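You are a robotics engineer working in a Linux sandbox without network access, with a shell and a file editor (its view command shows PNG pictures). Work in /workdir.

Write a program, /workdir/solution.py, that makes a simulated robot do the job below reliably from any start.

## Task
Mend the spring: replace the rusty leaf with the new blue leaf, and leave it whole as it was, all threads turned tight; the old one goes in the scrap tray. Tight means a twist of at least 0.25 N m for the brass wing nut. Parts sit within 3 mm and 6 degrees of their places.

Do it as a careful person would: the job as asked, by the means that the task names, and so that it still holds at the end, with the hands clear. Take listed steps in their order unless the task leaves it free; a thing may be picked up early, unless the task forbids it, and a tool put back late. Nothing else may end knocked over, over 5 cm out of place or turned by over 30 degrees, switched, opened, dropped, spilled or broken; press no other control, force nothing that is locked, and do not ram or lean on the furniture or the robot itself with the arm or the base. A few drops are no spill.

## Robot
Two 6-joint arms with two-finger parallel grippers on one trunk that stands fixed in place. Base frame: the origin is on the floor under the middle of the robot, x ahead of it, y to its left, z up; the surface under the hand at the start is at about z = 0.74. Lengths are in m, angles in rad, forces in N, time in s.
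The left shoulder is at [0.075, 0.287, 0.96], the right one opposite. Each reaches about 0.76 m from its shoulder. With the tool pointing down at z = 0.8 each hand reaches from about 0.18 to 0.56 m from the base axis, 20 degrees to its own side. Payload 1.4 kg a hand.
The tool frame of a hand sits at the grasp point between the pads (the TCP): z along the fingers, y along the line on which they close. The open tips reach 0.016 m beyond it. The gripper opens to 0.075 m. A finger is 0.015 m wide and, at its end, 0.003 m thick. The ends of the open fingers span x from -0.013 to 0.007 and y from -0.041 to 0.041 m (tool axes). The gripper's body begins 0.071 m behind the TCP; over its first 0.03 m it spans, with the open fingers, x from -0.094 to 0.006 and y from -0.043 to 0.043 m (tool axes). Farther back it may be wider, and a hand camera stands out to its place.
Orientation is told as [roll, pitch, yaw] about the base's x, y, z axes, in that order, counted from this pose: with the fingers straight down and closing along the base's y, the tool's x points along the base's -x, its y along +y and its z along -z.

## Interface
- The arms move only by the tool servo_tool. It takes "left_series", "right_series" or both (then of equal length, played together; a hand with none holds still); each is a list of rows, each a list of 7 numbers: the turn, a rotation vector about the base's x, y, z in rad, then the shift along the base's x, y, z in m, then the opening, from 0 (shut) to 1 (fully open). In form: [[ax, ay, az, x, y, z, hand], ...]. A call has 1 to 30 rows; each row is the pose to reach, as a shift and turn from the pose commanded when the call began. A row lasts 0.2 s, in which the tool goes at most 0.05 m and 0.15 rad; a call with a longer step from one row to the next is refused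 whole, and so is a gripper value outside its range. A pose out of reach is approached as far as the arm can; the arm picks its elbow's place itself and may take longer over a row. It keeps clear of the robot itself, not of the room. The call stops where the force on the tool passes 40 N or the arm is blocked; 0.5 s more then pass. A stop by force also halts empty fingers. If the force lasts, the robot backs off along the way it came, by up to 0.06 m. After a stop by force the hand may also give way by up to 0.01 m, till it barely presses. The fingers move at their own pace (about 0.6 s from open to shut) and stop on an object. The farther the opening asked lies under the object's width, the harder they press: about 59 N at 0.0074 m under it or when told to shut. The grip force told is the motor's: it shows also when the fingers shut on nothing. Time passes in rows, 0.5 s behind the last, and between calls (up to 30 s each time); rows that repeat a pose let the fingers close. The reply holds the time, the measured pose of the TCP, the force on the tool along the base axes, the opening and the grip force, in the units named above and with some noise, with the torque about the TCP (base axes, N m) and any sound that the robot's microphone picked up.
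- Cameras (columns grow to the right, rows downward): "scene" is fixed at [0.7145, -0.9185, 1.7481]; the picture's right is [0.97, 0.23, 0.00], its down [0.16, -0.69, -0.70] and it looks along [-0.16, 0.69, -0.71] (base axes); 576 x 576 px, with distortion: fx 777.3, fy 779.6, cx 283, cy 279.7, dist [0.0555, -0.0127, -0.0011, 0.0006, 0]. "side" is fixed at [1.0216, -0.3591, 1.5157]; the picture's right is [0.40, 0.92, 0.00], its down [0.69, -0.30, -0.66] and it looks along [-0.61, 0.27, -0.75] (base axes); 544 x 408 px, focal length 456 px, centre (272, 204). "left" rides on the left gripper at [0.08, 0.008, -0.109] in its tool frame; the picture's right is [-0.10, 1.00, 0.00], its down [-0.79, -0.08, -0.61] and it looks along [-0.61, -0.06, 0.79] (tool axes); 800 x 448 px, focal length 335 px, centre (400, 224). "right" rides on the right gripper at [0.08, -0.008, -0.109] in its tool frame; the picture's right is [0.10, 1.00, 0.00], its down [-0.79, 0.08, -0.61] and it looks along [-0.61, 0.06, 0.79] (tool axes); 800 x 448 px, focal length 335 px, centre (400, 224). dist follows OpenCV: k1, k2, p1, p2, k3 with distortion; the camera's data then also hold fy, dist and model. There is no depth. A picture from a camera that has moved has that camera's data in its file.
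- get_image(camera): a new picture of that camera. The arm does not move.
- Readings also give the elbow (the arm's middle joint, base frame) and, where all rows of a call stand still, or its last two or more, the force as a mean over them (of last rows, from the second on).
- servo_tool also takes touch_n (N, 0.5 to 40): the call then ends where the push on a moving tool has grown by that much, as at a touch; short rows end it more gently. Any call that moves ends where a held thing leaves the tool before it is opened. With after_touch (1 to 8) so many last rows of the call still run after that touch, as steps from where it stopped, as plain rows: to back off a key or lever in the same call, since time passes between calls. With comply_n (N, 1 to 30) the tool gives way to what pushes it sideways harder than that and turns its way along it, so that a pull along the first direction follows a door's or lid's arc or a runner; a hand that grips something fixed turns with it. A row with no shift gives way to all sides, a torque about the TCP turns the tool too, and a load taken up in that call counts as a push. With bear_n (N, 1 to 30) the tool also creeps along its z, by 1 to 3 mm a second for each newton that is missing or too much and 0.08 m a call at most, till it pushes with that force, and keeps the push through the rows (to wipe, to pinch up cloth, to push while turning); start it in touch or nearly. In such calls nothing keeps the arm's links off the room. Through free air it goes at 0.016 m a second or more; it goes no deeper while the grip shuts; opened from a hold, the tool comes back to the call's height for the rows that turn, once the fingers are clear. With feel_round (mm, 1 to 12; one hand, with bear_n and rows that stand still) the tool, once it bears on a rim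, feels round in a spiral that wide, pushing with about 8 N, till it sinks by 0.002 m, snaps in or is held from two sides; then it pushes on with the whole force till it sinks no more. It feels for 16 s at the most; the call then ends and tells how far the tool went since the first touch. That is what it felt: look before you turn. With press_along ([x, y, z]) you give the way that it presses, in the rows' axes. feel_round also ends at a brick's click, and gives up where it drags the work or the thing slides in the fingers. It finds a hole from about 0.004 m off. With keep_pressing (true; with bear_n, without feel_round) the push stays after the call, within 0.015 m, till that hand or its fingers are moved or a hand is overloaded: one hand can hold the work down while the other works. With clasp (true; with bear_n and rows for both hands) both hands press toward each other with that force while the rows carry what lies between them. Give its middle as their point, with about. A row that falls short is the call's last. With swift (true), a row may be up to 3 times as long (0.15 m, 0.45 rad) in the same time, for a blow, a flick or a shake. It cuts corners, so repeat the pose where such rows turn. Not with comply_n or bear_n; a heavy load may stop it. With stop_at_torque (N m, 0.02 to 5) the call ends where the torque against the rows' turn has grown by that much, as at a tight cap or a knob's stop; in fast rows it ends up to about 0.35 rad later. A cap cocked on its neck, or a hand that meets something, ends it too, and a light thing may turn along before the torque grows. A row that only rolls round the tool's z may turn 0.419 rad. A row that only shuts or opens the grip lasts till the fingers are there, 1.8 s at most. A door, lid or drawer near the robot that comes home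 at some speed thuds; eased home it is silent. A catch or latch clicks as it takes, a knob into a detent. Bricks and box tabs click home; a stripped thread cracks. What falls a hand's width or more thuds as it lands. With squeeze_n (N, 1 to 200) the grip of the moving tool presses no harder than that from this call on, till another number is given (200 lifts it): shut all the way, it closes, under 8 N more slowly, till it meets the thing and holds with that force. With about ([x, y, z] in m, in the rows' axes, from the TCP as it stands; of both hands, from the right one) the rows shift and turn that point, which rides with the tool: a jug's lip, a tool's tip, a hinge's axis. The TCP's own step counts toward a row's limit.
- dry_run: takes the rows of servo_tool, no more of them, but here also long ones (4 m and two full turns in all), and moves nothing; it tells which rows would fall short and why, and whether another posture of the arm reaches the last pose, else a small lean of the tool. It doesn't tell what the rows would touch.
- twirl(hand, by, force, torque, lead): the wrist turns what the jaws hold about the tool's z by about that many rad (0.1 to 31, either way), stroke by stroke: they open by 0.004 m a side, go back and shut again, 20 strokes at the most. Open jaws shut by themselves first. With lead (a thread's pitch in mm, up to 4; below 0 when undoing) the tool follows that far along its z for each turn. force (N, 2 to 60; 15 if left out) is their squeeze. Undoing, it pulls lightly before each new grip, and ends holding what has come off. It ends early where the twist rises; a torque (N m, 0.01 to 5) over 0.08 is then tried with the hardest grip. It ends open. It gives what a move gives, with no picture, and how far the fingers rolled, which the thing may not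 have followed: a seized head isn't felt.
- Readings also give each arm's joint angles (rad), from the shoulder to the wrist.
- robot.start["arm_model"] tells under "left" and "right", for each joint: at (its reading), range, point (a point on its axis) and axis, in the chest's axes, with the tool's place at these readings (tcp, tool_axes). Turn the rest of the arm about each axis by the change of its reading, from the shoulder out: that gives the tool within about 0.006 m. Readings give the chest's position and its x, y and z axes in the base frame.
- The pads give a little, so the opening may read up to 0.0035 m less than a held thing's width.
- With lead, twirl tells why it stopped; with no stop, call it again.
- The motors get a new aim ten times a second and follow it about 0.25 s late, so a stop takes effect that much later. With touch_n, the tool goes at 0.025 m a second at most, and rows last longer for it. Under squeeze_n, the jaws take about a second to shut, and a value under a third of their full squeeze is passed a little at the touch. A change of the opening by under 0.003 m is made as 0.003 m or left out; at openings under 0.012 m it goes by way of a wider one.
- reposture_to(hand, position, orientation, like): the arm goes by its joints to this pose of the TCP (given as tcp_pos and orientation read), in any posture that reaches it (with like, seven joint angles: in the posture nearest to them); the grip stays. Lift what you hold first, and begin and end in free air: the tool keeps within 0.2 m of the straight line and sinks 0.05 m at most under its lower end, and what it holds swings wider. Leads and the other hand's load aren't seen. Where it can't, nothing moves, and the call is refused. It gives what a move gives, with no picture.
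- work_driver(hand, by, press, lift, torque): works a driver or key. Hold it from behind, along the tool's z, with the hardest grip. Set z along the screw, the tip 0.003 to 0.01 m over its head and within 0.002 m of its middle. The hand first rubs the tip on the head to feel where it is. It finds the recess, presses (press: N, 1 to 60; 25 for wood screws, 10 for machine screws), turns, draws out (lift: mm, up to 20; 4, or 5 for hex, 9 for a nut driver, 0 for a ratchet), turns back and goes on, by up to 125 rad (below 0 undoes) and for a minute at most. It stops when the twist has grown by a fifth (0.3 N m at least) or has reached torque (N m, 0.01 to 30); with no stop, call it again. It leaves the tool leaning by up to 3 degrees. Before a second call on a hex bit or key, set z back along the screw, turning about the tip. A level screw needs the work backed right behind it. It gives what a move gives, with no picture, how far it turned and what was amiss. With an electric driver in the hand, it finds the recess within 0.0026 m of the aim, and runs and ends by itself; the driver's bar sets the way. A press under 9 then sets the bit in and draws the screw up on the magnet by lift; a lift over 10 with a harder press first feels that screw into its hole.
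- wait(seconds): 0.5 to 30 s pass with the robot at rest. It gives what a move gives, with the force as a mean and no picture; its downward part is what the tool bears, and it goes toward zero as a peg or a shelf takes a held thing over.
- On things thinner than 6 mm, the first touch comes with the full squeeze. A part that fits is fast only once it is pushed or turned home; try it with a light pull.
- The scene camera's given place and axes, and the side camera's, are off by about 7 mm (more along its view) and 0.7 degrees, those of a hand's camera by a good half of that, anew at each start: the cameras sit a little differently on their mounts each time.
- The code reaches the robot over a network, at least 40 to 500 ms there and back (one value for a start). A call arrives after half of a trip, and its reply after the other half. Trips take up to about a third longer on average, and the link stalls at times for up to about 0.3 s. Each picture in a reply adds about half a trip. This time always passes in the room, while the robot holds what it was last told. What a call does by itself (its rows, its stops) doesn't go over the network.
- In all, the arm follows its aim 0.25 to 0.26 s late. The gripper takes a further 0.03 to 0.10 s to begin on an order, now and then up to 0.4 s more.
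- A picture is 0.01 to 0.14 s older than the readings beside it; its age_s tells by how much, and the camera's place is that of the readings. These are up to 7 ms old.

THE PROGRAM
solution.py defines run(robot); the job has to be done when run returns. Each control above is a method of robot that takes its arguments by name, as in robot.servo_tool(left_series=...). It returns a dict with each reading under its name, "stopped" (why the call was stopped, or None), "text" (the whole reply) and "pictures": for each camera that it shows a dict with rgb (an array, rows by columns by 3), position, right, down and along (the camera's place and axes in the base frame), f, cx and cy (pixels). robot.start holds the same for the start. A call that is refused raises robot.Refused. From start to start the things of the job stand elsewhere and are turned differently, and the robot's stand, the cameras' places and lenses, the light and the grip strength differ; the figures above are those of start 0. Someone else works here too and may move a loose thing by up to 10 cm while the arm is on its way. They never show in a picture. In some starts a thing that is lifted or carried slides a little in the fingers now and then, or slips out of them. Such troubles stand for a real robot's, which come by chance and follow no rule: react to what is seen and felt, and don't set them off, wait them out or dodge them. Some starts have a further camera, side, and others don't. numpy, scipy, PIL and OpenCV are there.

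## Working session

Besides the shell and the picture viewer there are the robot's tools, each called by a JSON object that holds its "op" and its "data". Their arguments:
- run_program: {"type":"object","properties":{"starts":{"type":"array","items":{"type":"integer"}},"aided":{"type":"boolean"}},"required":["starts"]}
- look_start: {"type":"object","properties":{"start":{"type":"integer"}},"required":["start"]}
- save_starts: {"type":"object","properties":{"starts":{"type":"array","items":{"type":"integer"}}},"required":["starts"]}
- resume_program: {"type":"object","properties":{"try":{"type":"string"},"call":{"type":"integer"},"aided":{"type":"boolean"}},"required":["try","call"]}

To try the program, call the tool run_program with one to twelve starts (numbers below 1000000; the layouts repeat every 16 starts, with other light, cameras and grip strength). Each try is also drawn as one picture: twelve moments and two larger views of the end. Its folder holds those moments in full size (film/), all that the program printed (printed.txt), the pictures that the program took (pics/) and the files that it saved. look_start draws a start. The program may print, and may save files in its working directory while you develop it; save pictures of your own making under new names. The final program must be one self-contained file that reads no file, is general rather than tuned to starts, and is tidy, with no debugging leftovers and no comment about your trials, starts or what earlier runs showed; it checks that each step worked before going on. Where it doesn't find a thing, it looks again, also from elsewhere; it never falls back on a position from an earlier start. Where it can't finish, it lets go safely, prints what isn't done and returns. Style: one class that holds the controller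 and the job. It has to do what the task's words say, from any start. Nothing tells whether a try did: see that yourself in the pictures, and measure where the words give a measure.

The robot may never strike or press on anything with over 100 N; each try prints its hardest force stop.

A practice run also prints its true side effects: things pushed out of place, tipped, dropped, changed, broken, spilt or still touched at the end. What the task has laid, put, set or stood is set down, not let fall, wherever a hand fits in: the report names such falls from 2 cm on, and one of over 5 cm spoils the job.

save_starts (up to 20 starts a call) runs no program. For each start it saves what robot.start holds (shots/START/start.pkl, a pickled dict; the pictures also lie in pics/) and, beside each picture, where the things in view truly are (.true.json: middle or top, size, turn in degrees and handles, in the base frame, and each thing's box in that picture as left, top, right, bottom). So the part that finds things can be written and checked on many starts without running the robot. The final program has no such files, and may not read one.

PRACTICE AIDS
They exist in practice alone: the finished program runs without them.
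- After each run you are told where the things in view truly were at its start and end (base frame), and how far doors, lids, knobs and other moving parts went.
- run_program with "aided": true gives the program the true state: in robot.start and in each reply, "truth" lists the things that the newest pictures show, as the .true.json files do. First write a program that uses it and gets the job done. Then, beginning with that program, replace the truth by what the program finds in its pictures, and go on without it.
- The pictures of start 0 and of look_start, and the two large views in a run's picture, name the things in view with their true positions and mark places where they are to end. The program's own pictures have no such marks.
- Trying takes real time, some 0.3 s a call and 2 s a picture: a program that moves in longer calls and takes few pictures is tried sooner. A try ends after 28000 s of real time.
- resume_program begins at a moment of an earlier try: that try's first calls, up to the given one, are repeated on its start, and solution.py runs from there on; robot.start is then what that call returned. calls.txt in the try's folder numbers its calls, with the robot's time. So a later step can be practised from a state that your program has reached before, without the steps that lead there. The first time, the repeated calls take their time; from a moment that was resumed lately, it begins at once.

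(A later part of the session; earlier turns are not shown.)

```bash
cd /workdir; cat src/e_job.py
```

```text
    # ------------------------------------------------------------ handling

    def sight(self, hand, name, reach):
        """Measure a part that is not in a hand, and search round its place if it has been moved."""
        view, part = self.look(hand), self.parts[name]
        if part.fitted:
            seen = self.measure_fitted(view, name)
        else:
            before = part.pose
            seen = self.measure_lying(view, name, reach) and near(before, part.pose, reach + 2, 90)
            seen = seen or self.find_loose([view], name, before[:2, 3], 140, part.floor)
        if not seen:
            self.forget(name)
        require(seen, f"the {name} is not where it was")

    def give_up(self, name):
        """Where there is no way to take a part, it is looked for anew at the next try."""
        self.forget(name)
        require(False, f"no hand can get at the {name}")

    def grasp(self, name, plan, opening=None):
        """Take hold of a part. plan() gives the hand, the grip and its purpose, and is asked again if the part moved."""
        part = self.parts[name]
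        for _ in range(5):
            self.find(name)
            hand, pinched, purpose = plan() or self.give_up(name)
            arm, planned = self.arms[hand], part.pose
            self.park(*(other for other in HANDS if other != hand))
            arm.opening = arm.let_go = opening or part.opening
            self.travel(hand, shift(z=24 if part.fitted else 70) @ part.pose @ pinched, 4.0 if part.fitted else 12.0)
            self.sight(hand, name, 30)
            if not part.fitted and near(part.pose, planned, 10, 8):
                self.move(hand, shift(z=24) @ part.pose @ pinched, tolerance=4.0)
                self.sight(hand, name, 6)
            if near(part.pose, planned, 10, 25 if name == "nut" else 8):
                break
        else:
            require(False, f"the {name} doesn't stay in its place")
        if opening:
            self.move(hand, shift(z=20) @ part.pose @ pinched, tolerance=(1.5, 1.5, 3))
        self.move(hand, part.pose @ pinched, tolerance=(2, 2, 1.2), stride=8.0)
        self.set_opening(hand, 0)
        # The jaws centre the part between them; along their faces it stays as it lay.
        part.pose = nudge(inv(pinched), gap(inv(pinched), inv(self.tool(hand)) @ part.pose) * (1, 0, 1, 0, 1, 0))
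        arm.held, arm.grasped = name, part.pose
        if not self.holding(hand):
            self.take_readings(self.robot.wait(seconds=1.0))
        require(self.holding(hand), f"the {name} is not well between the fingers")
        return hand, purpose

    def holding(self, hand):
        arm = self.arms[hand]
        return abs(arm.width - self.parts[arm.held].width) < 2.5

    def release(self, hand):
        """Stop pushing, and open the fingers."""
        arm = self.arms[hand]
        part = self.parts[arm.held]
        part.pose, arm.held, arm.load = self.place_of(arm.held), None, 0.0
        self.drive(hand, self.tool(hand))
        self.set_opening(hand, arm.let_go)

    def rise(self, hand, height=35.0):
        self.move(hand, shift(z=height) @ self.tool(hand), stride=10.0)

    def aim_held(self, hand, pose):
        """The tool's pose that puts the held part at this pose."""
        return pose @ inv(self.parts[self.arms[hand].held].pose)

    def lift_out(self, hand):
        """Draw the held part out of the spring, or lift it off the table."""
        arm, start = self.arms[hand], self.tool(hand)
        part = self.parts[arm.held]
        arm.load = part.weight
        if part.fitted and "leaf" in arm.held and self.bite > 3:
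            self.press(hand, shift(z=22) @ start)
            if -self.reply[hand + "_force"][2] > part.weight + 5.5:
                arm.load, self.bite = 0.0, self.bite - 1.3
                self.press(hand, start)
                raise RuntimeError("the fingers have caught the leaf below too")
        self.move(hand, (part.way_out if part.fitted else shift(z=35)) @ start, stride=5.0)
        part.fitted, part.floor = False, 0.0

    def creep(self, hand, goal, along, step, aside=(0, 0), sway=0.0):
        """Inch the held part along a line to the goal. Tells whether it got there.

        After each step the hand steers back to the line, or sways round it, and where the part sticks it
        pushes a little harder.
        """
        arm, aim = self.arms[hand], self.aim_held(hand, goal)
        across, sag, behind = np.array([(1, 0, 0), np.cross(along, (1, 0, 0))]), arm.sag, 0.0
        left = wanted = gap(self.tool(hand), aim)[:3] @ along
        for k in range(30):
            if left < 1 or behind > 9 + 2 * step:
                break
            wanted = max(min(left - step, wanted), 0)
            offset = aside + sway * k * np.array([np.cos(2.4 * k), np.sin(2.4 * k)])
            self.press(hand, shift(*(offset @ across - wanted * along)) @ aim)
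            self.take_up(hand)
            left = gap(self.tool(hand), aim)[:3] @ along
            behind += left - wanted
        arm.sag, arm.lead = sag, np.clip(arm.lead + arm.sag - sag, -JOINT_FRICTION, JOINT_FRICTION)
        return left < 1

    def seek(self, hand, mouth, along, depth):
        """Bring the held part to where it meets a hole or the bolt, and feel it in by this depth."""
        arm, part = self.arms[hand], self.parts[self.arms[hand].held]
        for aside in (AIMS[0], AIMS[0], *AIMS, *2.2 * AIMS[1:3]):
            self.move(hand, self.aim_held(hand, shift(*-5 * along) @ mouth), tolerance=2.5, stride=6.0)
            self.measure_held(hand)
            in_hand = part.pose
            self.creep(hand, shift(*-0.5 * along) @ mouth, along, 4, aside)
            sunk = self.creep(hand, shift(*(depth + 2) * along) @ mouth, along, 1.5, aside, 0.13)
            self.press(hand, self.tool(hand))
            camera, place = self.measure_held(hand).pose, self.place_of(arm.held)
            off, ray = gap(mouth, place)[:3], gap(camera, place)[:3]
            if sunk and off @ along > depth and norm(np.cross(off, along)) < 4:
                part.pose, part.fitted = in_hand, True
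                return
            if abs(off @ along) < depth:
                # The touch tells how far the part is from the camera.
                place = shift(*-ray * np.clip(off @ along, -2, 2) / (ray @ along)) @ place
                arm.grasped = part.pose = inv(self.tool(hand)) @ place
        require(False, f"the {arm.held} doesn't go in")

    def set_down(self, hand, goal):
        """Lower the held part till the support bears it, let go, and see that it stays."""
        arm, name = self.arms[hand], self.arms[hand].held
        self.creep(hand, shift(z=3) @ goal, DOWN, 6, sway=0.1)
        require(self.place_of(name)[2, 3] < goal[2, 3] + 16, f"the {name} doesn't come down")
        arm.load = 0.0
        self.press(hand, self.aim_held(hand, shift(z=-2) @ goal))
        self.release(hand)
        self.rise(hand)
        self.sight(hand, name, 10)

    def lay(self, hand, goal):
        self.travel(hand, self.aim_held(hand, shift(z=25) @ goal))
        self.measure_held(hand)
        self.set_down(hand, goal)

    def drag(self, name):
        part = self.parts[name]
        if part.fitted or part.floor:
            self.give_up(name)
        hand, way = self.grasp(name, partial(self.plan_drag, name), part.width + DRAG_PLAY)
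        arm = self.arms[hand]
        arm.load = part.weight * 125 / (125 + norm(part.pose[:3, 3]))
        self.move(hand, *(self.aim_held(hand, shift(z=DRAG_LIFT) @ pose) for pose in way), stride=8.0)
        self.set_down(hand, way[-1])

    def free(self, name):
        """Slide a leaf out from under what keeps it from being lifted."""
        for _ in range(6):
            self.find(name)
            if self.choose(name, self.destinations(name)) or self.choose(name, *self.free_spots(name, np.inf)):
                return
            self.drag(name)
        require(False, f"the {name} can't be got free")

    def plan_pick(self, name, goals, costs=0.0):
        """As choose. The fingers reach only part way down a leaf that is on the spring, and deeper on a loose one."""
        part, plan = self.parts[name], self.choose(name, goals, costs)
        if plan and "leaf" in name and self.upright(name):
            plan[1] = shift(z=LEAF_BITE - (self.bite if part.fitted else min(9, part.rest[2, 3] - 2.5))) @ plan[1]
        return plan

    def plan_aside(self, name):
        spot = self.parts[name].spot
        return (spot is not None and self.plan_pick(name, spot[None])) or self.plan_pick(name, *self.free_spots(name))

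    def put_aside(self, name):
        hand, goal = self.grasp(name, partial(self.plan_aside, name))
        self.lift_out(hand)
        self.lay(hand, goal)
        self.parts[name].spot = None

    def lay_aside(self, hand):
        """Find a place for the part in the hand, and lay it there."""
        name = self.arms[hand].held
        plan = self.plan_aside(name)
        require(plan, f"there is no room for the {name}")
        self.travel(hand, self.aim_held(hand, shift(z=30) @ plan[2]))
        self.set_down(hand, plan[2])
        self.parts[name].spot = None

    def fetch(self, name):
        """Pick a part up with a grip that gets it to its destination, by way of other places if need be."""
        for _ in range(6):
            self.find(name)
            if self.choose(name, self.destinations(name)):
                hand, goal = self.grasp(name, lambda: self.plan_pick(name, self.destinations(name)))
                self.lift_out(hand)
                if name != "nut" or self.upright(name):
                    return hand, goal
                self.lay(hand, goal)
            elif self.choose(name, *self.free_spots(name, np.inf)):
                self.put_aside(name)
            else:
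                self.drag(name)
        require(False, f"the {name} can't be brought to its place")

    # ------------------------------------------------------------ the nut

    def on_nut(self, yaw, height):
        return shift(z=height) @ turn("z", yaw) @ self.strokes.grip

    def sweep(self, start, end, height):
        """Tool poses that turn the nut from one yaw to another and follow its thread."""
        yaws = np.linspace(start, end, int(abs(end - start) / 7) + 2)[1:]
        return [self.on_nut(yaw, height + (yaw - start) / 360 * NUT_PITCH) for yaw in yaws]

    def grip_nut(self, begin, sense):
        """Grip the nut's hub across its wings, as near to the yaw begin as they allow. Gives the yaw and the height."""
        nut = self.parts["nut"]

        def plan():
            yaw = begin + sense * max((sense * (heading(nut.pose) - begin) + 25) % 180 - 25, 0)
            return self.strokes.hand, inv(nut.pose) @ self.on_nut(yaw, nut.pose[2, 3]), yaw

        return self.grasp("nut", plan)[1], self.place_of("nut")[2, 3]

    def unscrew(self):
        hand, nut = self.strokes.hand, self.parts["nut"]
        for _ in range(24):
            self.find("nut")
            if not nut.fitted:
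                self.take_off("nut")
                return
            yaw, height = self.grip_nut(self.strokes.low, 1)
            self.press(hand, *self.sweep(yaw, self.strokes.high, height + 1), stride=30.0)
            if height > 97:
                self.press(hand, self.on_nut(self.strokes.high, height + 25))
                if self.place_of("nut")[2, 3] > height + 12:
                    nut.fitted = False
                    self.measure_held(hand)
                    self.lay_aside(hand)
                    return
                self.press(hand, self.on_nut(self.strokes.high, height))
            self.release(hand)
            nut.pose[2, 3] = height + NUT_PITCH / 2
        require(False, "the nut doesn't come off")

    def twist(self, hand):
        """The torque with which the resting hand turns the nut clockwise."""
        self.take_readings(self.robot.wait(seconds=0.5))
        return self.reply[hand + "_moment"][2]

    def screw_on(self):
        hand, nut, low = self.strokes.hand, self.parts["nut"], self.strokes.low
        for _ in range(30):
            self.find("nut")
            if nut.fitted:
                yaw, height = self.grip_nut(self.strokes.high, -1)
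            else:
                self.fetch("nut")
                goal = level(0, 0, BOLT_TOP, heading(self.on_nut(self.strokes.high, 0) @ nut.pose))[0]
                self.travel(hand, self.aim_held(hand, shift(z=20) @ goal))
                self.seek(hand, goal, DOWN, 3.2)
                yaw, height = self.strokes.high, NUT_MIDWAY
            stop = self.drive(hand, *self.sweep(yaw, low, height - 1), stop_at_torque=0.35)
            require(self.holding(hand), "the nut has slipped out")
            tight = stop and self.tighten(hand)
            self.release(hand)
            nut.pose[2, 3] = max(height - NUT_PITCH / 2, 92)
            if tight:
                self.rise(hand)
                self.sight(hand, "nut", 0)
                if nut.pose[2, 3] < NUT_MIDWAY:
                    return
                self.unscrew()
        require(False, "the nut doesn't get tight")

    def tighten(self, hand):
        """Turn the seated nut on in small steps. Tells whether it got tight before the stroke ran out."""
        low, height = self.strokes.low, self.place_of("nut")[2, 3]
        reached, twist = low + (heading(self.tool(hand) @ inv(self.strokes.grip)) - low + 90) % 360 - 90, 0
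        for yaw in np.arange(reached - 4, low - 16, -4):
            self.press(hand, self.on_nut(yaw, height - 1))
            twist = self.twist(hand)
            if twist > NUT_TIGHT:
                break
        return twist > 0.7 * NUT_TIGHT

    # ------------------------------------------------------------ the job

    def survey(self):
        pictures = self.robot.start["pictures"]
        for hand in HANDS:
            self.calibrate_mount(hand, pictures[hand])
        require(self.find_stand(pictures), "the spring is nowhere to be seen")
        for hand in HANDS:
            self.look(hand, pictures[hand])
        views = self.survey_views()
        require(views[0].sure, "the spring is not where it seemed to be")
        for name in ("blue leaf", "tray"):
            self.find_loose(views, name, (0, -50), 430)
            self.find(name)

    def make_room(self):
        """Get the blue leaf to where it can be lifted, and keep a spot for each part that comes off."""
        self.free("blue leaf")
        self.plan_strokes()
        for name in ("rusty leaf", "short leaf", "nut", "left pin", "right pin"):
            if name != "rusty leaf" or not self.choose(name, self.destinations(name)):
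                self.parts[name].spot = (self.choose(name, *self.free_spots(name)) or [None])[-1]

    def take_off(self, name):
        self.find(name)
        if self.parts[name].fitted or self.parts[name].floor:
            self.put_aside(name)

    def scrap(self):
        name, tray = "rusty leaf", self.parts["tray"]
        self.find("tray")
        self.find(name)
        if self.in_tray(name):
            return
        hand, goal = self.fetch(name)
        inside = inv(tray.pose) @ goal
        self.travel(hand, self.aim_held(hand, shift(z=45) @ goal))
        view = self.measure_held(hand)
        if not (self.measure_lying(view, "tray", 10) or self.find_loose([view], "tray", tray.pose[:2, 3], 140)):
            self.lay_aside(hand)
            self.forget("tray")
            require(False, "the tray is not where it was")
        self.move(hand, self.aim_held(hand, shift(z=35) @ tray.pose @ inside))
        self.set_down(hand, tray.pose @ inside)
        require(self.in_tray(name), "the rusty leaf is not in the tray")

    def stack(self, name):
        hand, goal = self.fetch(name)
        part, mouth = self.parts[name], shift(z=BOLT_TOP + LEAF_THICKNESS - goal[2, 3]) @ goal
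        # Over the bolt the leaf hides the spring from the camera, so the hand first looks from beside it.
        self.travel(hand, self.aim_held(hand, shift(y=-55, z=15) @ mouth))
        self.measure_held(hand)
        self.seek(hand, mouth, DOWN, 5)
        self.set_down(hand, goal)
        require(near(part.pose, goal, 4, 3), f"the {name} doesn't sit in its place")

    def push_home(self, hand):
        """Push a pin that is in the near hole on through the far one, at other angles if it misses that."""
        name = self.arms[hand].held
        home = self.parts[name].home
        for pitch, yaw in (*2 * AIMS, AIMS[0]):
            goal = shift(home[0, 3], -20, PIN_HOLE_Z) @ turn("x", pitch) @ turn("z", yaw) @ shift(y=PIN_HOME_Y + 20)
            self.creep(hand, shift(y=-12) @ goal, INWARD, 7)
            self.creep(hand, goal, INWARD, 3, sway=0.13)
            self.press(hand, self.aim_held(hand, goal), push=8 * INWARD)
            if self.place_of(name)[1, 3] > PIN_HOME_Y - 2.5:
                break
            self.press(hand, self.aim_held(hand, shift(y=-16) @ goal))
        self.press(hand, self.aim_held(hand, home), push=3 * INWARD)
        self.release(hand)
        self.rise(hand)

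    def inspect_pin(self, name):
        """Look at a pin from along the spring, where it shows how far it is in."""
        yaws, leans = np.array(list(product(range(-60, 241, 15), (0, 12, 25, 35)))).T
        tools = np.array([shift(self.parts[name].home[0, 3], -30, 145) @ turn("z", yaw)
                          @ grip((-25 - 1.7 * lean, 0, 0), 0, lean) for yaw, lean in zip(yaws, leans)])
        hand = self.take_post(tools, 8 * np.sin(np.radians(yaws)) ** 2 + leans / 30)
        require(hand, f"no camera can get a view of the {name}")
        self.sight(hand, name, 0)

    def insert(self, name):
        part = self.parts[name]
        mouth = shift(part.home[0, 3], PIN_MOUTH_Y, PIN_HOLE_Z)
        for _ in range(3):
            self.find(name)
            if part.fitted:
                hand = self.grasp(name, partial(self.choose, name, part.home[None], start=part.home))[0]
            else:
                hand = self.fetch(name)[0]
                self.travel(hand, self.aim_held(hand, shift(y=-14) @ mouth))
                self.seek(hand, mouth, INWARD, 7)
            self.push_home(hand)
            self.inspect_pin(name)
            if near(part.pose, part.home, 1.8, 4.5):
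                return
        require(near(part.pose, part.home, 2.8, 45), f"the {name} is not home")

    def steps(self):
        return [("look the bench over", self.survey),
                ("make room", self.make_room),
                ("take out the left pin", partial(self.take_off, "left pin")),
                ("take out the right pin", partial(self.take_off, "right pin")),
                ("take off the nut", self.unscrew),
                ("take off the short leaf", partial(self.take_off, "short leaf")),
                ("put the rusty leaf in the tray", self.scrap),
                ("put on the blue leaf", partial(self.stack, "blue leaf")),
                ("put on the short leaf", partial(self.stack, "short leaf")),
                ("screw the nut tight", self.screw_on),
                ("put in the left pin", partial(self.insert, "left pin")),
                ("put in the right pin", partial(self.insert, "right pin")),
                ("move the hands clear", partial(self.park, *HANDS))]

    def recover(self):
        """After a trouble, note where the hands were, to shun that next time, and leave them empty and clear."""
        self.take_readings(self.robot.wait(seconds=1.0))
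        for hand, arm in self.arms.items():
            name = arm.held
            arm.setbacks.append(self.tool(hand))
            if name and self.holding(hand) and not self.parts[name].fitted:
                self.parts[name].spot = None
                self.rise(hand, 15)
                self.lay_aside(hand)
            elif name:
                self.release(hand)
                self.forget(name)
            if not arm.parked and self.sightings and self.tool(hand)[2, 3] < 150:
                self.drive(hand, shift(z=35) @ self.tool(hand), stride=10.0)

    def let_go(self):
        """Lower whatever is still in a hand onto what lies below it, and open."""
        for hand, arm in self.arms.items():
            if arm.held:
                name, place = arm.held, self.place_of(arm.held)
                self.attempt(partial(self.creep, hand, shift(z=-place[2, 3]) @ place, DOWN, 8))
                self.release(hand)
                self.forget(name)
                self.rise(hand)

    def attempt(self, action):
        try:
            action()
        except Exception as trouble:
            print("Trouble:", trouble)
            return False
        return True

    def mend(self):
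        """Do the steps in their order, and try each a few times."""
        steps, troubles = self.steps(), 0
        while steps and troubles < 12:
            self.daring = min(troubles // 2, 1)
            if self.attempt(steps[0][1]):
                steps, troubles = steps[1:], 0
                for arm in self.arms.values():
                    arm.setbacks.clear()
            else:
                troubles += 1
                if not any(self.attempt(self.recover) for _ in range(2)):
                    self.attempt(self.let_go)
        if steps:
            self.attempt(partial(self.park, *HANDS))
            print("Not done:", "; ".join(title for title, _ in steps))
        else:
            print("The spring is mended.")


def run(robot):
    SpringMender(robot).mend()
```

```bash
cd /workdir; sed -n 1,330p src/d_ctl.py
```

```text
# ---------------------------------------------------------------- the things of the job

def loose_part(shape, home, lies, fitted=True, weight=0.0, **fitting):
    """A thing of the job. Its pose counts from the tool while it is held, and is None while unknown.

    On the spring, freedom bounds the steps that it can make from its home, play tells how far from there to
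    look for it, and way_out how it comes off. Each way in which it can lie loose, the usual one first, has
    its rest pose, grips with their costs for carrying it, and handles for dragging it.
    """
    return SimpleNamespace(shape=shape, home=home, lies=lies, fitted=fitted, pose=home if fitted else None, floor=0.0,
                           spot=None, last_seen=shift(y=-120), weight=weight, fitters=HANDS, **lies[0], **fitting)


def leaf_part(half_length, material, top, rest_height, fitted=True):
    """A leaf is held across its middle, whether it lies arch up or on its back."""
    handles = [((x, 0), yaw) for x in (0, -35, 35, -65, 65, -100, 100) for yaw in (0, 180) if abs(x) < half_length - 15]
    lies = [dict(rest=rest, width=35.0, opening=53.0, handles=handles,
                 grips=[(lean / 25, inv(rest) @ pinch((0, 0, height), yaw, lean))
                        for yaw in (0, 180) for lean in (0, 10, 18, 25, 31, 36, 40)])
            for rest, height in ((shift(z=rest_height), rest_height - LEAF_BITE), (turn("x", 180), 2.3))]
    return loose_part(leaf_solid(half_length, material), shift(z=top), lies, fitted, 0.043 * half_length,
                      way_out=shift(z=35), freedom=np.outer((-4, 4), (0, 0, 0, 0, 0, 1)),
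                      play=[spread((0.7, 0.7, 1), (0.7, 0.7, 3)), spread((1, 1, 10), (3, 3, 8)),
                            spread((10, 6, 12), (5, 6, 8))])


def pin_part(x):
    lie = dict(rest=shift(z=7), width=13.0, opening=31.0, handles=[((0, 9), 90), ((0, 9), -90)],
               grips=[(abs(lean - 30) / 10, pinch((0, 6, -4.5), 90, lean)) for lean in (25, 30, 35, 40)])
    return loose_part(pin_solid(), shift(x, PIN_HOME_Y, 82.5) @ turn("x", 1.8), [lie],
                      way_out=shift(y=-65), freedom=np.outer((-40, 0), (0, 1, 0, 0, 0, 0)),
                      play=[spread((0.5, 2, 0.4), (0.7, 3, 1)), spread((1, 25, 1), 3)])


def nut_part():
    """The nut is held by its hub while it is upright, and by the tips of its wings while it is tipped over."""
    lies = [dict(rest=np.eye(4), width=20.0, opening=62.0, grips=[],
                 handles=[((0, 0), yaw) for yaw in (-20, 0, 20, 160, 180, 200)])]
    for rest in (tipped_nut(123), tipped_nut(90, 20), tipped_nut(90, -20)):
        wing = carry(rest, np.array([0, 0, 15]))[1]
        lies.append(dict(rest=rest, width=48.0, opening=66.0, handles=[((0, wing), 90), ((0, wing), -90)],
                         grips=[(0.0, inv(rest) @ pinch((0, wing + lean / 14, 2), 90 * side, lean * side))
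                                for side in (1, -1) for lean in (-30, -15, 0, 15, 30, 37, 43)]))
    return loose_part(nut_solid(), shift(z=92), lies, way_out=shift(z=20),
                      freedom=np.array([(0, 0, 0, 0, 0, -4), (0, 0, 10, 0, 0, 4)]),
                      play=[spread((0.3, 0.3, 1.5), (0.5, 0.5, 10)), spread((0.5, 0.5, 4), (1, 1, 50)),
                            spread((1.5, 1.5, 3), (8, 8, 40))])


def require(condition, trouble):
    if not condition:
        raise RuntimeError(trouble)


class SpringMender:
    """Steers the arms by what the cameras see, and does the job with them."""

    def __init__(self, robot):
        self.robot = robot
        self.arms = {hand: read_arm(robot.start, hand) for hand in HANDS}
        self.base = np.eye(4)
        self.sightings = []
        self.woods = {}
        self.daring = 0.0
        self.bite = LEAF_BITE - 0.3
        self.votes = np.zeros((2, len(AXES[0]), len(AXES[1])))
        self.take_readings(robot.start)
        self.parts = {
            "stand": loose_part(stand_solid(), np.eye(4), [dict(rest=np.eye(4))]),
            "rusty leaf": leaf_part(130, RUST, 84, 17.4),
            "short leaf": leaf_part(85, DARK, 92, 11.2),
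            "blue leaf": leaf_part(130, BLUE, 84, 17.4, fitted=False),
            "nut": nut_part(),
            "left pin": pin_part(-CLIP_X),
            "right pin": pin_part(CLIP_X),
            "tray": loose_part(tray_solid(), None, [dict(rest=np.eye(4))], fitted=False)}

    # ------------------------------------------------------------ where the hands are

    def take_readings(self, reply):
        self.reply = reply
        for hand, arm in self.arms.items():
            arm.width = reply[hand + "_grip_width"] * 1000
            self.set_joints(hand, reading_pose(reply, hand), np.array(reply[hand + "_joint angles"])[arm.real])

    def set_joints(self, hand, reading, guess):
        arm = self.arms[hand]
        joints = inverse(arm, reading, guess, 0.3)
        arm.travel += norm(joints - arm.joints)
        arm.joints = joints

    def node(self, hand, joints):
        """A posture of an arm, with the tool's pose as the motors tell it."""
        arm = self.arms[hand]
        pose, jacobian = forward(arm, joints)
        pose = self.base @ pose
        return SimpleNamespace(hand=hand, joints=joints, load=arm.load, pose=pose,
                               travel=arm.travel + norm(joints - arm.joints),
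                               basis=error_basis(pose, np.kron(np.eye(2), self.base[:3, :3]) @ jacobian))

    def shared_error(self, node, others):
        bases = np.array([other.basis for other in others])
        return np.einsum("af,nf,nbf->anb", node.basis, error_variances(node, others), bases).reshape(6, -1)

    def learn(self, node, true_pose, covariance):
        """Add a sighting to the Gaussian process that tells how far the motors' readings are off."""
        node.error, node.noise = gap(node.pose, true_pose), covariance + spread(0.1, 0.03)
        self.sightings = self.sightings[:10] + self.sightings[10:][-110:] + [node]
        gram = np.vstack([self.shared_error(each, self.sightings) for each in self.sightings])
        for i, each in enumerate(self.sightings):
            gram[6 * i:6 * i + 6, 6 * i:6 * i + 6] += each.noise
        self.precision = inv(gram)
        weights = self.precision @ np.concatenate([each.error for each in self.sightings])
        self.terms = np.array([w @ each.basis for w, each in zip(weights.reshape(-1, 6), self.sightings)])

    def error_terms(self, node):
        if not self.sightings:
            return np.zeros(node.basis.shape[1])
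        return (error_variances(node, self.sightings) * self.terms).sum(0)

    def doubt(self, node):
        covariance = self.shared_error(node, [node])
        if self.sightings:
            shared = self.shared_error(node, self.sightings)
            covariance = covariance - shared @ self.precision @ shared.T
        return (covariance + covariance.T) / 2

    def robot_frame(self):
        """Where the robot's base stands, by all sightings so far."""
        return nudge(np.eye(4), self.error_terms(self.node("left", self.arms["left"].joints))[:6]) @ self.base

    def tool(self, hand, joints=None):
        """The true pose of the tool, now or at other joint angles."""
        node = self.node(hand, self.arms[hand].joints if joints is None else joints)
        return nudge(node.pose, node.basis @ self.error_terms(node))

    def joints_for(self, hand, goal, joints):
        """The joint angles, near the given ones, that truly bring the tool to the goal."""
        for _ in range(4):
            before, node = joints, self.node(hand, joints)
            reading = inv(self.base) @ nudge(goal, -node.basis @ self.error_terms(node))
            joints = inverse(self.arms[hand], reading, joints)
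            if np.abs(joints - before).max() < 0.004:
                break
        return joints

    # ------------------------------------------------------------ moving

    def play(self, hand, commands, **options):
        """Send the arm through these joint angles. Tells why it stopped, if it did."""
        arm = self.arms[hand]
        while commands:
            commands, start = in_short_steps(arm, [arm.command, *commands]), forward(arm, arm.command)[0]
            steps = [gap(start, forward(arm, joints)[0]) for joints in commands[:30]]
            rows = [[*step[3:].tolist(), *(step[:3] / 1000).tolist(), arm.opening / FULL_OPENING] for step in steps]
            self.take_readings(self.robot.servo_tool(**{hand + "_series": rows}, **options))
            if self.reply["stopped"]:
                arm.command, arm.lead = arm.joints, -arm.sag
                return self.reply["stopped"]
            arm.command = arm.joints + commands[-1] - arm.aim if self.fell_short() else commands[len(rows) - 1]
            commands = commands[30:]
        return None

    def fell_short(self):
        return "out of reach" in self.reply["text"]

    def drive(self, hand, *goals, stride=30.0, push=(0, 0, 0), **options):
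        """Go through the goals in straight lines, leading each joint by its friction, its sag and the force on it."""
        arm = self.arms[hand]
        arm.parked, force = False, np.add(push, (0, 0, arm.load)) @ self.base[:3, :3]
        pose, joints, commands = self.tool(hand), arm.joints, []
        for goal in goals:
            way = gap(pose, goal)
            count = max(int(max(norm(way[:3]) / stride, norm(way[3:]) / 0.13)) + 1, 3 // len(goals))
            for share in np.arange(1, count + 1) / count:
                arm.aim = self.joints_for(hand, nudge(pose, way * share), joints)
                arm.lead, joints = friction_lead(arm.lead, arm.aim - joints), arm.aim
                command = arm.aim + arm.lead + arm.sag + force @ forward(arm, joints)[1][:3] / JOINT_STIFFNESS
                commands.append(np.clip(command, *arm.limits))
            pose = goal
        return self.play(hand, commands + commands[-1:], **options)

    def press(self, hand, *goals, stride=4.0, push=(0, 0, 0)):
        """Drive toward a pose that something may keep the hand from, and push on that with a force."""
        stop = self.drive(hand, *goals, stride=stride, push=push)
        require(not stop, stop)

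    def take_up(self, hand):
        """Add to the joints' lead what they fell short by in the last move."""
        arm = self.arms[hand]
        short = np.clip(arm.aim - arm.joints, -0.03, 0.03) * (not self.fell_short())
        arm.sag, arm.lead = arm.sag + 0.2 * short, arm.lead + 0.7 * short

    def move(self, hand, *goals, tolerance=12.0, stride=30.0):
        """Drive through free air, then correct the last pose till it is within the tolerance."""
        arm = self.arms[hand]
        sag, misses = arm.sag, []
        while len(misses) < 10:
            self.press(hand, *(goals[-1:] if misses else goals), stride=stride)
            off = gap(self.tool(hand), goals[-1])
            misses.append(norm(off[:3]))
            hindered = self.fell_short() or norm(np.add(self.reply[hand + "_force"], (0, 0, arm.load))) > 6
            if hindered and len(misses) > 2 and min(misses[-3:]) > 4:
                arm.sag, arm.lead = sag, arm.lead + arm.sag - sag
                break
            self.take_up(hand)
            if norm(off[:3] / tolerance) < 1 and norm(off[3:]) < 0.015 + 0.004 * np.max(tolerance):
                return
        require(misses[-1] < 15, f"something is in the {hand} hand's way")

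    def set_opening(self, hand, opening):
        arm = self.arms[hand]
        arm.opening = float(opening)
        self.play(hand, [arm.command])

    def route(self, hand, goal):
        """Tool poses on the way to the goal, in an arc over the work and round what stands higher."""
        arm, start, robot = self.arms[hand], self.tool(hand), self.robot_frame()
        way = gap(start, goal)
        count = int(max(norm(way[:2]) / 22, norm(way[3:]) / 0.11)) + 2
        direct = np.array([self.tool(hand, joints) for joints in
                           np.linspace(arm.joints, self.joints_for(hand, goal, arm.zero), count)])
        direct[:, 2, 3], share = np.linspace((start[2, 3], 0), (goal[2, 3], 1), count).T
        points, field = hand_points(hand, max(arm.opening, arm.width)), overhead(self.obstacles(arm.held))
        if arm.held:
            points = np.vstack([points, carry(self.parts[arm.held].pose, self.parts[arm.held].shape.points)])
        routes = []
        for bulge, angle in [(0, 0), *product((35, 70, 110), np.arange(8) * np.pi / 4)]:
            route = direct.copy()
            route[:, :2, 3] += np.outer(np.minimum(2 - np.abs(4 * share - 2), 1), (np.cos(angle), np.sin(angle))) * bulge
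            heights, low = route[:, 2, 3], np.ones(count, bool)
            enough = np.minimum(clearance(field, level(0, 0, np.maximum(180 - heights, 0), 0) @ route, points) - 1, 18)
            while low.any():
                low[low] = clearance(field, route[low], points) < enough[low]
                heights[low] += 6
            arch = np.minimum(np.maximum.accumulate(heights), np.maximum.accumulate(heights[::-1])[::-1])
            heights[:] = np.maximum(heights, np.minimum(ndimage.maximum_filter1d(arch, 5), 185))
            for _ in range(12):
                beyond = np.isinf(strain(arm, inv(robot) @ route))
                inward = carry(robot, arm.points[0])[:2] - route[beyond, :2, 3]
                route[beyond, :2, 3] += 3 * inward / norm(inward, axis=1)[:, None]
            crowded = (np.maximum(18 - clearance(field, route, points), 0) ** 2).sum()
            routes.append((crowded + bulge / 2 + 100 * beyond.sum(), route))
            if crowded < 15:
                break
        return min(routes, key=lambda each: each[0])[1]

    def travel(self, hand, goal, tolerance=12.0):
        self.move(hand, *self.route(hand, goal), goal, tolerance=tolerance)

    def park(self, *hands):
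        for hand in hands:
            if not self.arms[hand].parked:
                self.travel(hand, self.robot_frame() @ grip((275, 365 if hand == "left" else -365, 1000), 0, 3), 25.0)
                self.arms[hand].parked = True

    # ------------------------------------------------------------ seeing

    def place_of(self, name):
        for hand, arm in self.arms.items():
            if arm.held == name:
                return self.tool(hand) @ self.parts[name].pose
        return self.parts[name].pose

    def bodies(self, view):
        """All that is known to stand before the camera, in its frame."""
        bodies = {name: (part.shape, inv(view.pose) @ self.place_of(name))
                  for name, part in self.parts.items() if part.pose is not None}
        bodies["trunk"] = (TRUNK, inv(view.pose) @ self.robot_frame())
        if view.camera in HANDS:
            arm = self.arms[view.camera]
            bodies["gripper"] = (gripper_solid(view.camera, arm.width), inv(arm.mount))
        return bodies

    def picture(self, camera):
        return self.robot.get_image(camera=camera)["pictures"][camera]

    def calibrate_mount(self, hand, picture):
        """Find how the camera sits on its hand from the outline of the open fingers."""
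        arm, view = self.arms[hand], read_picture(picture)
        arm.told_mount = inv(forward(arm, arm.joints)[0]) @ view.told
        shape = gripper_solid(hand, arm.width)
        view.size = view.size - (0, 18)
        points, across = outline(view, {"gripper": (shape, inv(arm.told_mount))}, ["gripper"], 3.0)
        bright = np.maximum(np.clip((view.shade.mean(2) - 135) / 25, 0, 1), 1 - view.maps[DARK] * 3).clip(0, 1)
        best = np.zeros(3)
        for span, blur in ((12, 5), (3, 2), (1, 1)):
            grid = np.stack(np.meshgrid(*[np.linspace(-span, span, 13)] * 3), -1).reshape(-1, 3)
            offsets = best + grid * (0.8, 0.8, 1.5)
            image, pixels = cv2.GaussianBlur(bright, (0, 0), blur), project(view, points + offsets[:, None])
            contrast = pick(image, pixels + 1.5 * blur * across) - pick(image, pixels - 1.5 * blur * across)
            best = offsets[contrast.mean(1).argmax()]
        anchor = shift(*best)
        result = fit(view, {"gripper": (shape, anchor @ inv(arm.told_mount))}, ["gripper"], anchor, spread(3, 0.45))
        arm.mount = arm.told_mount @ inv(anchor @ nudge(np.eye(4), result.step))
        return result.agreement > 0.4

    def find_stand(self, pictures):
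        """Set the frame of the stand from the picture that shows the whole spring best."""
        whole = {name: (part.shape, part.pose) for name, part in self.parts.items() if part.fitted}
        found = []
        for camera, picture in pictures.items():
            view = read_picture(picture)
            view.pose, self.woods[camera] = shift(z=-TABLE_HEIGHT) @ view.told, view.wood
            place, score = spot(view, whole, (450, 0), 450)
            found.append((score * (0.75 if camera in HANDS else 1), place))
        score, place = max(found, key=lambda each: each[0])
        self.base, self.sightings = inv(shift(z=TABLE_HEIGHT) @ place), []
        return score > 0.17

    def look(self, camera, picture=None):
        """Take a picture, and measure the camera's pose by the spring wherever that shows in it."""
        view = read_picture(picture or self.picture(camera), self.woods[camera])
        view.camera = camera
        if camera in HANDS:
            arm = self.arms[camera]
            self.set_joints(camera, view.told @ inv(arm.told_mount), arm.joints)
            node, pivot = self.node(camera, arm.joints), self.tool(camera)
            view.pose, covariance = pivot @ arm.mount, 2 * self.doubt(node) + spread(1.5, 0.5)
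        else:
            pivot, covariance = np.eye(4), spread((20, 20, 12), (0.8, 0.8, 2.5))
            view.pose = self.robot_frame() @ view.told
        bodies, anchor = self.bodies(view), shift(*pivot[:3, 3])
        world = [name for name in bodies if name not in ("gripper", *(arm.held for arm in self.arms.values()))]
        result = fit(view, bodies, [name for name in world if name in self.parts and self.parts[name].fitted],
                     inv(view.pose) @ anchor, covariance, world)
        view.sure = result.agreement > 0.45 and len(result.points) > 200
```

```bash
cd /workdir; sed -n 330,660p src/d_ctl.py
```

```text
        view.sure = result.agreement > 0.45 and len(result.points) > 200
        if view.sure:
            correction = anchor @ inv(nudge(np.eye(4), result.step)) @ inv(anchor)
            view.pose = correction @ view.pose
            if camera in HANDS:
                trust = min(len(result.points) / 600, 1) ** 2
                self.learn(node, correction @ pivot, inv(trust * result.information + inv(covariance)))
                view.pose = self.tool(camera) @ arm.mount
        if camera in HANDS and self.sightings:
            shown = np.float32(~cover(view, self.bodies(view).values()))
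            self.votes += [plan_view(view, image, (0, 0), AXES[0][-1], CELL, 0).T
                           for image in (shown * view.maps[WOOD], shown)]
        return view

    def measure(self, view, name, covariance, least=0.45):
        """Refine the pose of a part from a picture. Gives how well it matches, or zero if it doesn't show there."""
        bodies, part = self.bodies(view), self.parts[name]
        result = fit(view, bodies, [name], bodies[name][1], covariance)
        if result.agreement < least or result.score < 0.65:
            return 0.0
        part.pose = part.pose @ nudge(np.eye(4), result.step)
        return result.agreement * result.score

    def measure_lying(self, view, name, reach):
        """Measure a part that lies within about this reach of its pose: flat, or else propped up on something."""
        part = self.parts[name]
        floor = TRAY_FLOOR if self.in_tray(name) else part.floor
        given, flat = part.pose, level(*part.pose[:2, 3], floor, heading(part.pose))[0] @ part.rest
        best = (0.0, flat)
        for pose, height, tilt, worth in ((flat, 0.3, 0.2, 1), (flat, 3, 1.5, 0.87), (given, 7, 8, 0.75), (None, 3, 8, 0.75)):
            if best[0] < 0.58:
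                part.pose = part.pose if pose is None else pose
                covariance = spread((reach / 2, reach / 2, height), (tilt, tilt, 2 + reach / 4))
                match = self.measure(view, name, turned_spread(covariance, part.rest), 0.45 / worth)
                best = max(best, (worth * match, part.pose), key=lambda each: each[0])
        match, part.pose = best
        if self.daring:
            # Where its true tilt has led nowhere, the part is handled as if it lay flat.
            part.pose[:3, :3] = (turn("z", heading(part.pose)) @ part.rest)[:3, :3]
        return match

    def measure_fitted(self, view, name):
        part = self.parts[name]
        part.pose = nudge(part.home, np.clip(gap(part.home, part.pose), *part.freedom))
        return any(self.measure(view, name, covariance) for covariance in part.play)

    def in_tray(self, name):
        part, tray = self.parts[name], self.parts["tray"]
        if part is tray or part.pose is None or tray.pose is None:
            return False
        return (np.abs(carry(inv(tray.pose) @ part.pose, part.shape.corners)[:, :2]) < (156, 51)).all()

    def measure_held(self, hand):
        """Look how the held part sits between the fingers, where it may have slid or tipped."""
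        arm, view = self.arms[hand], self.look(hand)
        part = self.parts[arm.held]
        view.maps[HOLE] = 1   # up in the air a hole need not look dark
        # A picture tells little about distance, so the part is taken to slide across the line of sight.
        for covariance in (spread((2, 0.7, 0.4), (1, 2, 1)), spread((7, 0.7, 2), (1.5, 12, 2))):
            part.pose = arm.grasped
            if self.measure(view, arm.held, turned_spread(covariance, turn("y", 36) @ arm.grasped)):
                if not near(part.pose, arm.grasped, 3, 4):
                    arm.grasped = part.pose
                return view
        raise RuntimeError(f"the {arm.held} is not where it was in the hand")

    def find_loose(self, views, name, middle, radius, floor=0.0):
        """Search round the middle for a part, on the table or on the spring's top. Tells whether it was found."""
        part, card = self.parts[name], np.float32(ndimage.binary_erosion(self.card(), iterations=4, border_value=1))

        def barred(x, y):
            return np.abs(y) > LEAF_HALF_WIDTH + 5 if floor else pick(card, (np.dstack([y, x]) - AXES[0][0]) / CELL)

        def locate(view, lie, middle, radius):
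            vars(part).update(lie, pose=None, floor=floor)
            others, body = self.bodies(view), (part.shape, shift(z=floor) @ part.rest)
            covers = [others.pop(each) for each in ("gripper", "trunk") if each in others]
            return spot(view, {name: body}, middle, radius, covers, others.values(), barred)

        before = dict(vars(part))
        found = [(*locate(view, part.lies[0], middle, radius), view) for view in views]
        for place, score, view in sorted(found, key=lambda each: -each[1]):
            matches = [(0.0, before)]
            for lie in part.lies if score > 0.25 else ():
                part.pose = locate(view, lie, place[:2, 3], 25)[0] @ lie["rest"]
                matches.append((self.measure_lying(view, name, 24 if name == "tray" else 12), dict(vars(part))))
            match, state = max(matches, key=lambda each: each[0])
            vars(part).update(state)
            if match:
                return True
        return False

    def upright(self, name):
        return self.parts[name].rest[2, 2] > 0.9

    def survey_views(self):
        """Pictures of the whole table: from above the spring, to either side, and then from all cameras."""
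        self.park("right")
        views = []
        for pose in (grip((-70, -20, 210), heading(self.base), 10),
                     self.robot_frame() @ grip((290, 270, 990), -75, -15),
                     self.robot_frame() @ grip((270, 380, 990), 100, -15)):
            self.travel("left", pose)
            views.append(self.look("left"))
        self.park("left")
        return views + [self.look(camera) for camera in self.robot.start["pictures"]]

    def take_post(self, tools, costs):
        """Bring a hand to the one of these poses that costs least to look from. Tells which hand, if any."""
        field = overhead(self.obstacles())
        costs = costs + np.array([self.effort(field, hand, tools, 60) + self.arms[hand].parked for hand in HANDS])
        which, best = np.unravel_index(costs.argmin(), costs.shape)
        if np.isinf(costs.min()):
            return None
        self.park(HANDS[1 - which])
        self.arms[HANDS[which]].opening = 60.0
        self.travel(HANDS[which], tools[best])
        return HANDS[which]

    def overlook(self, x, y, bearing):
        """Pictures of a place on the table from above, if possible facing the bearing."""
        yaws, leans = np.array(list(product(range(0, 360, 15), (-10, 0, 15, 30, 45)))).T
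        tools = np.array([grip((x, y, 0), yaw, lean) @ shift(z=-190) for yaw, lean in zip(yaws, leans)])
        hand = self.take_post(tools, np.abs(leans) / 15 - 2 * np.cos(np.radians(yaws - bearing)))
        return [self.look(hand)] if hand else []

    def forget(self, name):
        part = self.parts[name]
        if part.pose is not None:
            vars(part).update(part.lies[0], last_seen=part.pose, pose=None, fitted=False)

    def find_on_spring(self, view, name):
        """Look whether a part sits in its place or lies loose on top of the spring."""
        part, leaves = self.parts[name], [each for key, each in self.parts.items() if "leaf" in key and each.fitted]
        part.pose = part.last_seen
        part.fitted = self.measure_fitted(view, name)
        if not part.fitted:
            part.pose = None
        top = max([76.0, *(leaf.home[2, 3] for leaf in leaves)])
        return part.fitted or self.find_loose([view], name, (0, 0), 130, top)

    def find(self, name):
        """Make sure that the place of a part is known: look where it was last, and then all over the table."""
        part = self.parts[name]
        searches = [*(partial(self.overlook, *part.last_seen[:2, 3], bearing) for bearing in (90, 210, 330)),
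                    self.survey_views, *(partial(self.overlook, x, y, -y) for y in (-90, 90) for x in (-330, -110, 110, 330))]
        while part.pose is None:
            require(searches, f"the {name} is nowhere to be seen")
            views = searches.pop(0)()
            if views and (part.home is None or not self.find_on_spring(views[0], name)):
                self.find_loose(views, name, (0, -50), 430)

    # ------------------------------------------------------------ planning

    def table(self):
        """For each cell of the plan, whether it is known to be table top: bare, or under a known thing."""
        wood, shown = (ndimage.uniform_filter(votes, 3) for votes in self.votes)
        top = (wood > 0.45 * shown) & (shown > 0.2)
        for name, part in self.parts.items():
            if part.pose is not None and all(arm.held != name for arm in self.arms.values()):
                cells = (carry(part.pose, part.shape.corners)[:, 1::-1] - AXES[0][0]) / CELL
                hull = cv2.convexHull(cells.round().astype(np.int32))
                top |= ndimage.binary_dilation(cv2.fillConvexPoly(np.zeros(top.shape), hull, 1), iterations=3)
        regions = ndimage.label(ndimage.binary_opening(ndimage.binary_closing(top, iterations=2), iterations=3))[0]
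        return ndimage.binary_fill_holes(regions == regions[len(regions) // 2, len(regions) // 2])

    def card(self):
        """The cells behind the spring where no table top shows: there the instruction card stands, leaning back."""
        return ~self.table() & (AXES[1] >= 48)

    def obstacles(self, without=None, spots=False):
        """The field of distances to all but one part, and if asked to the spots kept for the others."""
        field = np.full([len(axis) for axis in AXES], AMPLE, np.float32)
        card = self.card()
        card = (ndimage.distance_transform_edt(~card) - ndimage.distance_transform_edt(card)) * CELL
        for k in np.flatnonzero(AXES[2] < 280):
            back = int(0.45 * k)
            field[:, back:, k] = np.minimum(card[:, :card.shape[1] - back], AMPLE)
        stamp(field, TRUNK, self.robot_frame())
        for name, part in self.parts.items():
            for pose in (part.pose, part.spot if spots else None):
                if pose is not None and name != without:
                    stamp(field, part.shape, pose)
        return field

    def effort(self, field, hand, tools, opening, way_out=None):
        """What each tool pose costs in strain and crowding, coming from above; infinite where it can't be had."""
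        arm, robot, points = self.arms[hand], inv(self.robot_frame()), hand_points(hand, opening)
        ends = [tools] if way_out is None else [tools, way_out @ tools]
        cost = np.max([strain(arm, robot @ shift(z=35) @ tools, 1 + self.daring),
                       *(strain(arm, robot @ end, self.daring) for end in ends)], 0)
        for pose in arm.setbacks:
            apart = (tools - pose)[:, :3] * [(100, 100, 100, 1), (100, 100, 100, 1), (100, 100, 100, 0.3)]
            cost += 5 * np.exp(-(apart ** 2).sum((1, 2)) / 50 ** 2)
        body = points[points[:, 2] < -60]
        able = np.isfinite(cost)
        cost[able] += np.where((tools[able, 2, :3] @ body.T).min(1) + tools[able, 2, 3] > 6, 0, np.inf)
        for end in ends:
            able = np.isfinite(cost)
            cost[able] += crowding(clearance(field, end[able], points), 2 - 2 * self.daring, 16) / len(ends)
        return cost

    def ways(self, name, few, many, grips=None):
        """For each hand and grip: the effort of carrying the part between the best of few poses and each of many."""
        part, field = self.parts[name], overhead(self.obstacles(name))

        def effort(hand, pinched, poses):
            on_spring = poses[:, 2, 3].min() > 60
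            cost = np.full(len(poses), np.inf if on_spring and hand not in part.fitters else 0.0)
            if not on_spring:
                cost += crowding(clearance(field, shift(z=10) @ poses, part.shape.points), 5, 10)
            able = np.isfinite(cost)
            cost[able] = self.effort(field, hand, poses[able] @ pinched, part.opening,
                                     part.way_out if on_spring else None)
            return cost

        for hand, (cost, pinched) in grips or [(hand, each) for hand in HANDS for each in part.grips]:
            cost += 0 if grips else effort(hand, pinched, few).min()
            if np.isfinite(cost) and len(many):
                yield hand, pinched, cost + effort(hand, pinched, many)

    def onward(self, name, poses, goals):
        """The least effort of carrying the part from each of the poses to one of the goals."""
        return np.min([np.full(len(poses), np.inf), *(costs for _, _, costs in self.ways(name, goals, poses))], 0)

    def choose(self, name, goals, costs=0.0, start=None):
        """The hand, the grip and the goal for carrying the part with the least effort, if it can be done."""
        grips = [(hand, (0.0, inv(self.parts[name].pose))) for hand, arm in self.arms.items() if arm.held == name]
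        start = self.place_of(name) if start is None else start
        plans = [((costs + efforts).min(), hand, pinched, goals[(costs + efforts).argmin()])
                 for hand, pinched, efforts in self.ways(name, start[None], goals, grips)]
        cost, *plan = min(plans, key=lambda each: each[0], default=(np.inf,))
        return plan if np.isfinite(cost) else None

    def resting(self, name, poses):
        """What it costs to leave the part at each pose, so near the table's edge."""
        margins = np.float32(ndimage.distance_transform_edt(self.table()) * CELL)[..., None]
        return crowding(clearance(margins, poses, self.parts[name].shape.corners), 5, 20)

    def clear_spots(self, name, rest):
        """A sample of the places where there is room for the part to rest so, and their costs."""
        part = self.parts[name]
        x, y, yaw = np.meshgrid(np.arange(-420, 421, 14), np.arange(-252, 253, 12), np.arange(0, 360, 15))
        spots = level(x, y, 0, yaw) @ rest
        costs = norm(spots[:, :2, 3] - self.place_of(name)[:2, 3], axis=1) / 120 + self.resting(name, spots)
        spots, costs = spots[np.isfinite(costs)], costs[np.isfinite(costs)]
        costs += crowding(clearance(overhead(self.obstacles(name, True)), spots, part.shape.points), 12, AMPLE)
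        spots, costs = spots[np.isfinite(costs)], costs[np.isfinite(costs)]
        few = np.random.default_rng(0).permutation(len(spots))[:3000]
        return spots[few], costs[few]

    def free_spots(self, name, dead_end=100):
        """Places on the table to lay the part, and their costs: those from which it gets on easily cost less."""
        spots, costs = self.clear_spots(name, self.parts[name].rest)
        return spots, costs + np.minimum(self.onward(name, spots, self.destinations(name)), dead_end)

    def destinations(self, name):
        """The poses at which a part may end; a nut that has tipped over first has to get back on its foot."""
        part = self.parts[name]
        if name == "nut" and not self.upright(name):
            spots, costs = self.clear_spots(name, tipped_nut(NUT_RIGHTS_ITSELF))
            return spots[costs < costs.min() + 3]
        if name == "rusty leaf":
            x, y, yaw = np.meshgrid((-14, 0, 14), (-10, 0, 10), (-4, 0, 4, 176, 180, 184))
            return self.parts["tray"].pose @ level(x, y, TRAY_FLOOR, yaw) @ part.rest
        if name == "nut":
            return level(0, 0, NUT_MIDWAY, self.strokes.high + np.array([0, 180]))
        return part.home @ level(0, 0, 0, (0, 180) if "leaf" in name else 0)

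    def plan_strokes(self):
        """Choose the hand, its lean and the half turn over which it works the nut."""
        nut, field, yaws, plans = self.parts["nut"], overhead(self.obstacles("nut")), np.arange(-270, 271, 5), []
        for hand in HANDS:
            for lean in (10, 15, 20, 25):
                tools = level(0, 0, NUT_MIDWAY, yaws) @ pinch(NUT_HUB, 0, lean)
                costs = self.effort(field, hand, tools, nut.opening, shift(z=20))
                worst = ndimage.maximum_filter1d(costs, 37, mode="constant", cval=np.inf)
                plans.append((worst.min() + abs(lean - 15) / 10, hand, lean, yaws[worst.argmin()]))
        cost, hand, lean, middle = min(plans)
        require(np.isfinite(cost), "there is no room to turn the nut")
        self.strokes = SimpleNamespace(hand=hand, grip=pinch(NUT_HUB, 0, lean), low=middle - 90, high=middle + 90)
        nut.fitters, nut.lies[0]["grips"][:] = [hand], [(0.0, pinch(NUT_HUB, yaw, lean)) for yaw in (0, 180)]

    def drag_grips(self, name, field):
        """Cost, hand and grip for each way to pinch a lying part; the hand tilts away from what stands close by."""
        part, tilts = self.parts[name], np.array([0, -5, 5, -9, 9, -13, 13])
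        opening = part.width + DRAG_PLAY
        heights = np.maximum(3 + 3.5 * self.daring, opening / 2 * np.abs(np.sin(np.radians(tilts))))
        for hand, (point, yaw), lean in product(HANDS, part.handles, (-15, 0, 15, 30, 40)):
            grips = inv(part.rest) @ [pinch((*point, height), yaw, lean, tilt) for tilt, height in zip(tilts, heights)]
            costs = self.effort(field, hand, part.pose @ grips, opening) + np.abs(tilts) / 3
            if np.isfinite(costs.min()):
                yield costs.min() + abs(lean) / 30 + norm(point) / 50, hand, grips[costs.argmin()]

    def plan_drag(self, name):
        """The hand, the grip and the way for sliding a part toward where it can be picked up."""
        part, field = self.parts[name], self.obstacles(name)
        x, y, yaw = np.meshgrid(*[np.arange(-200, 201, 10)] * 2, np.arange(-90, 91, 5), indexing="ij")
        poses = level(x + part.pose[0, 3], y + part.pose[1, 3], 0, yaw + heading(part.pose)) @ part.rest
        start = len(poses) // 2
        # The part rides over the base plate, so only what stands higher than that is in its way.
        room = clearance(field[..., 3:9].min(2, keepdims=True), poses, part.shape.points)
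        steps = 0.5 + crowding(room, min(2, room[start] - 1), 14)
        table_edge = AXES[1][self.table().any(0).argmax()] + 5
        steps[(poses[:, 1, :3] @ part.shape.corners.T).min(1) + poses[:, 1, 3] < table_edge] = np.inf
        field, ends = overhead(field), np.full(len(poses), np.inf)
        some = np.flatnonzero(np.isfinite(steps) & ((x % 20 == 0) & (y % 20 == 0) & (yaw % 10 == 0)).ravel())
        ends[some] = crowding(clearance(field, poses[some], part.shape.points), 12, AMPLE)
        ends[some] += self.resting(name, poses[some])
        some = np.flatnonzero(np.isfinite(ends))
        ends[some] += self.onward(name, poses[some], self.destinations(name))
        to_go = np.minimum(ends, flood(ends.reshape(x.shape), steps.reshape(x.shape)).ravel() + 10)
        plans = []
        for cost, hand, pinched in sorted(self.drag_grips(name, field), key=lambda each: each[0])[:16]:
            costs = np.where(np.isfinite(to_go), steps, np.inf)
            tools = shift(z=DRAG_LIFT) @ poses[np.isfinite(costs)] @ pinched
            costs[np.isfinite(costs)] += self.effort(field, hand, tools, part.width + DRAG_PLAY)
            sums = flood(np.where((x == 0) & (y == 0) & (yaw == 0), 0, np.inf), 0.15 * costs.reshape(x.shape))
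            totals = cost / 3 + sums.ravel() + to_go
            if totals.min() < totals[start]:
                way = trace_back(sums, np.unravel_index(totals.argmin(), x.shape))
                plans.append((totals.min(), hand, pinched, poses[np.ravel_multi_index(way.T, x.shape)]))
        return min(plans, key=lambda plan: plan[0], default=[None])[1:]
```

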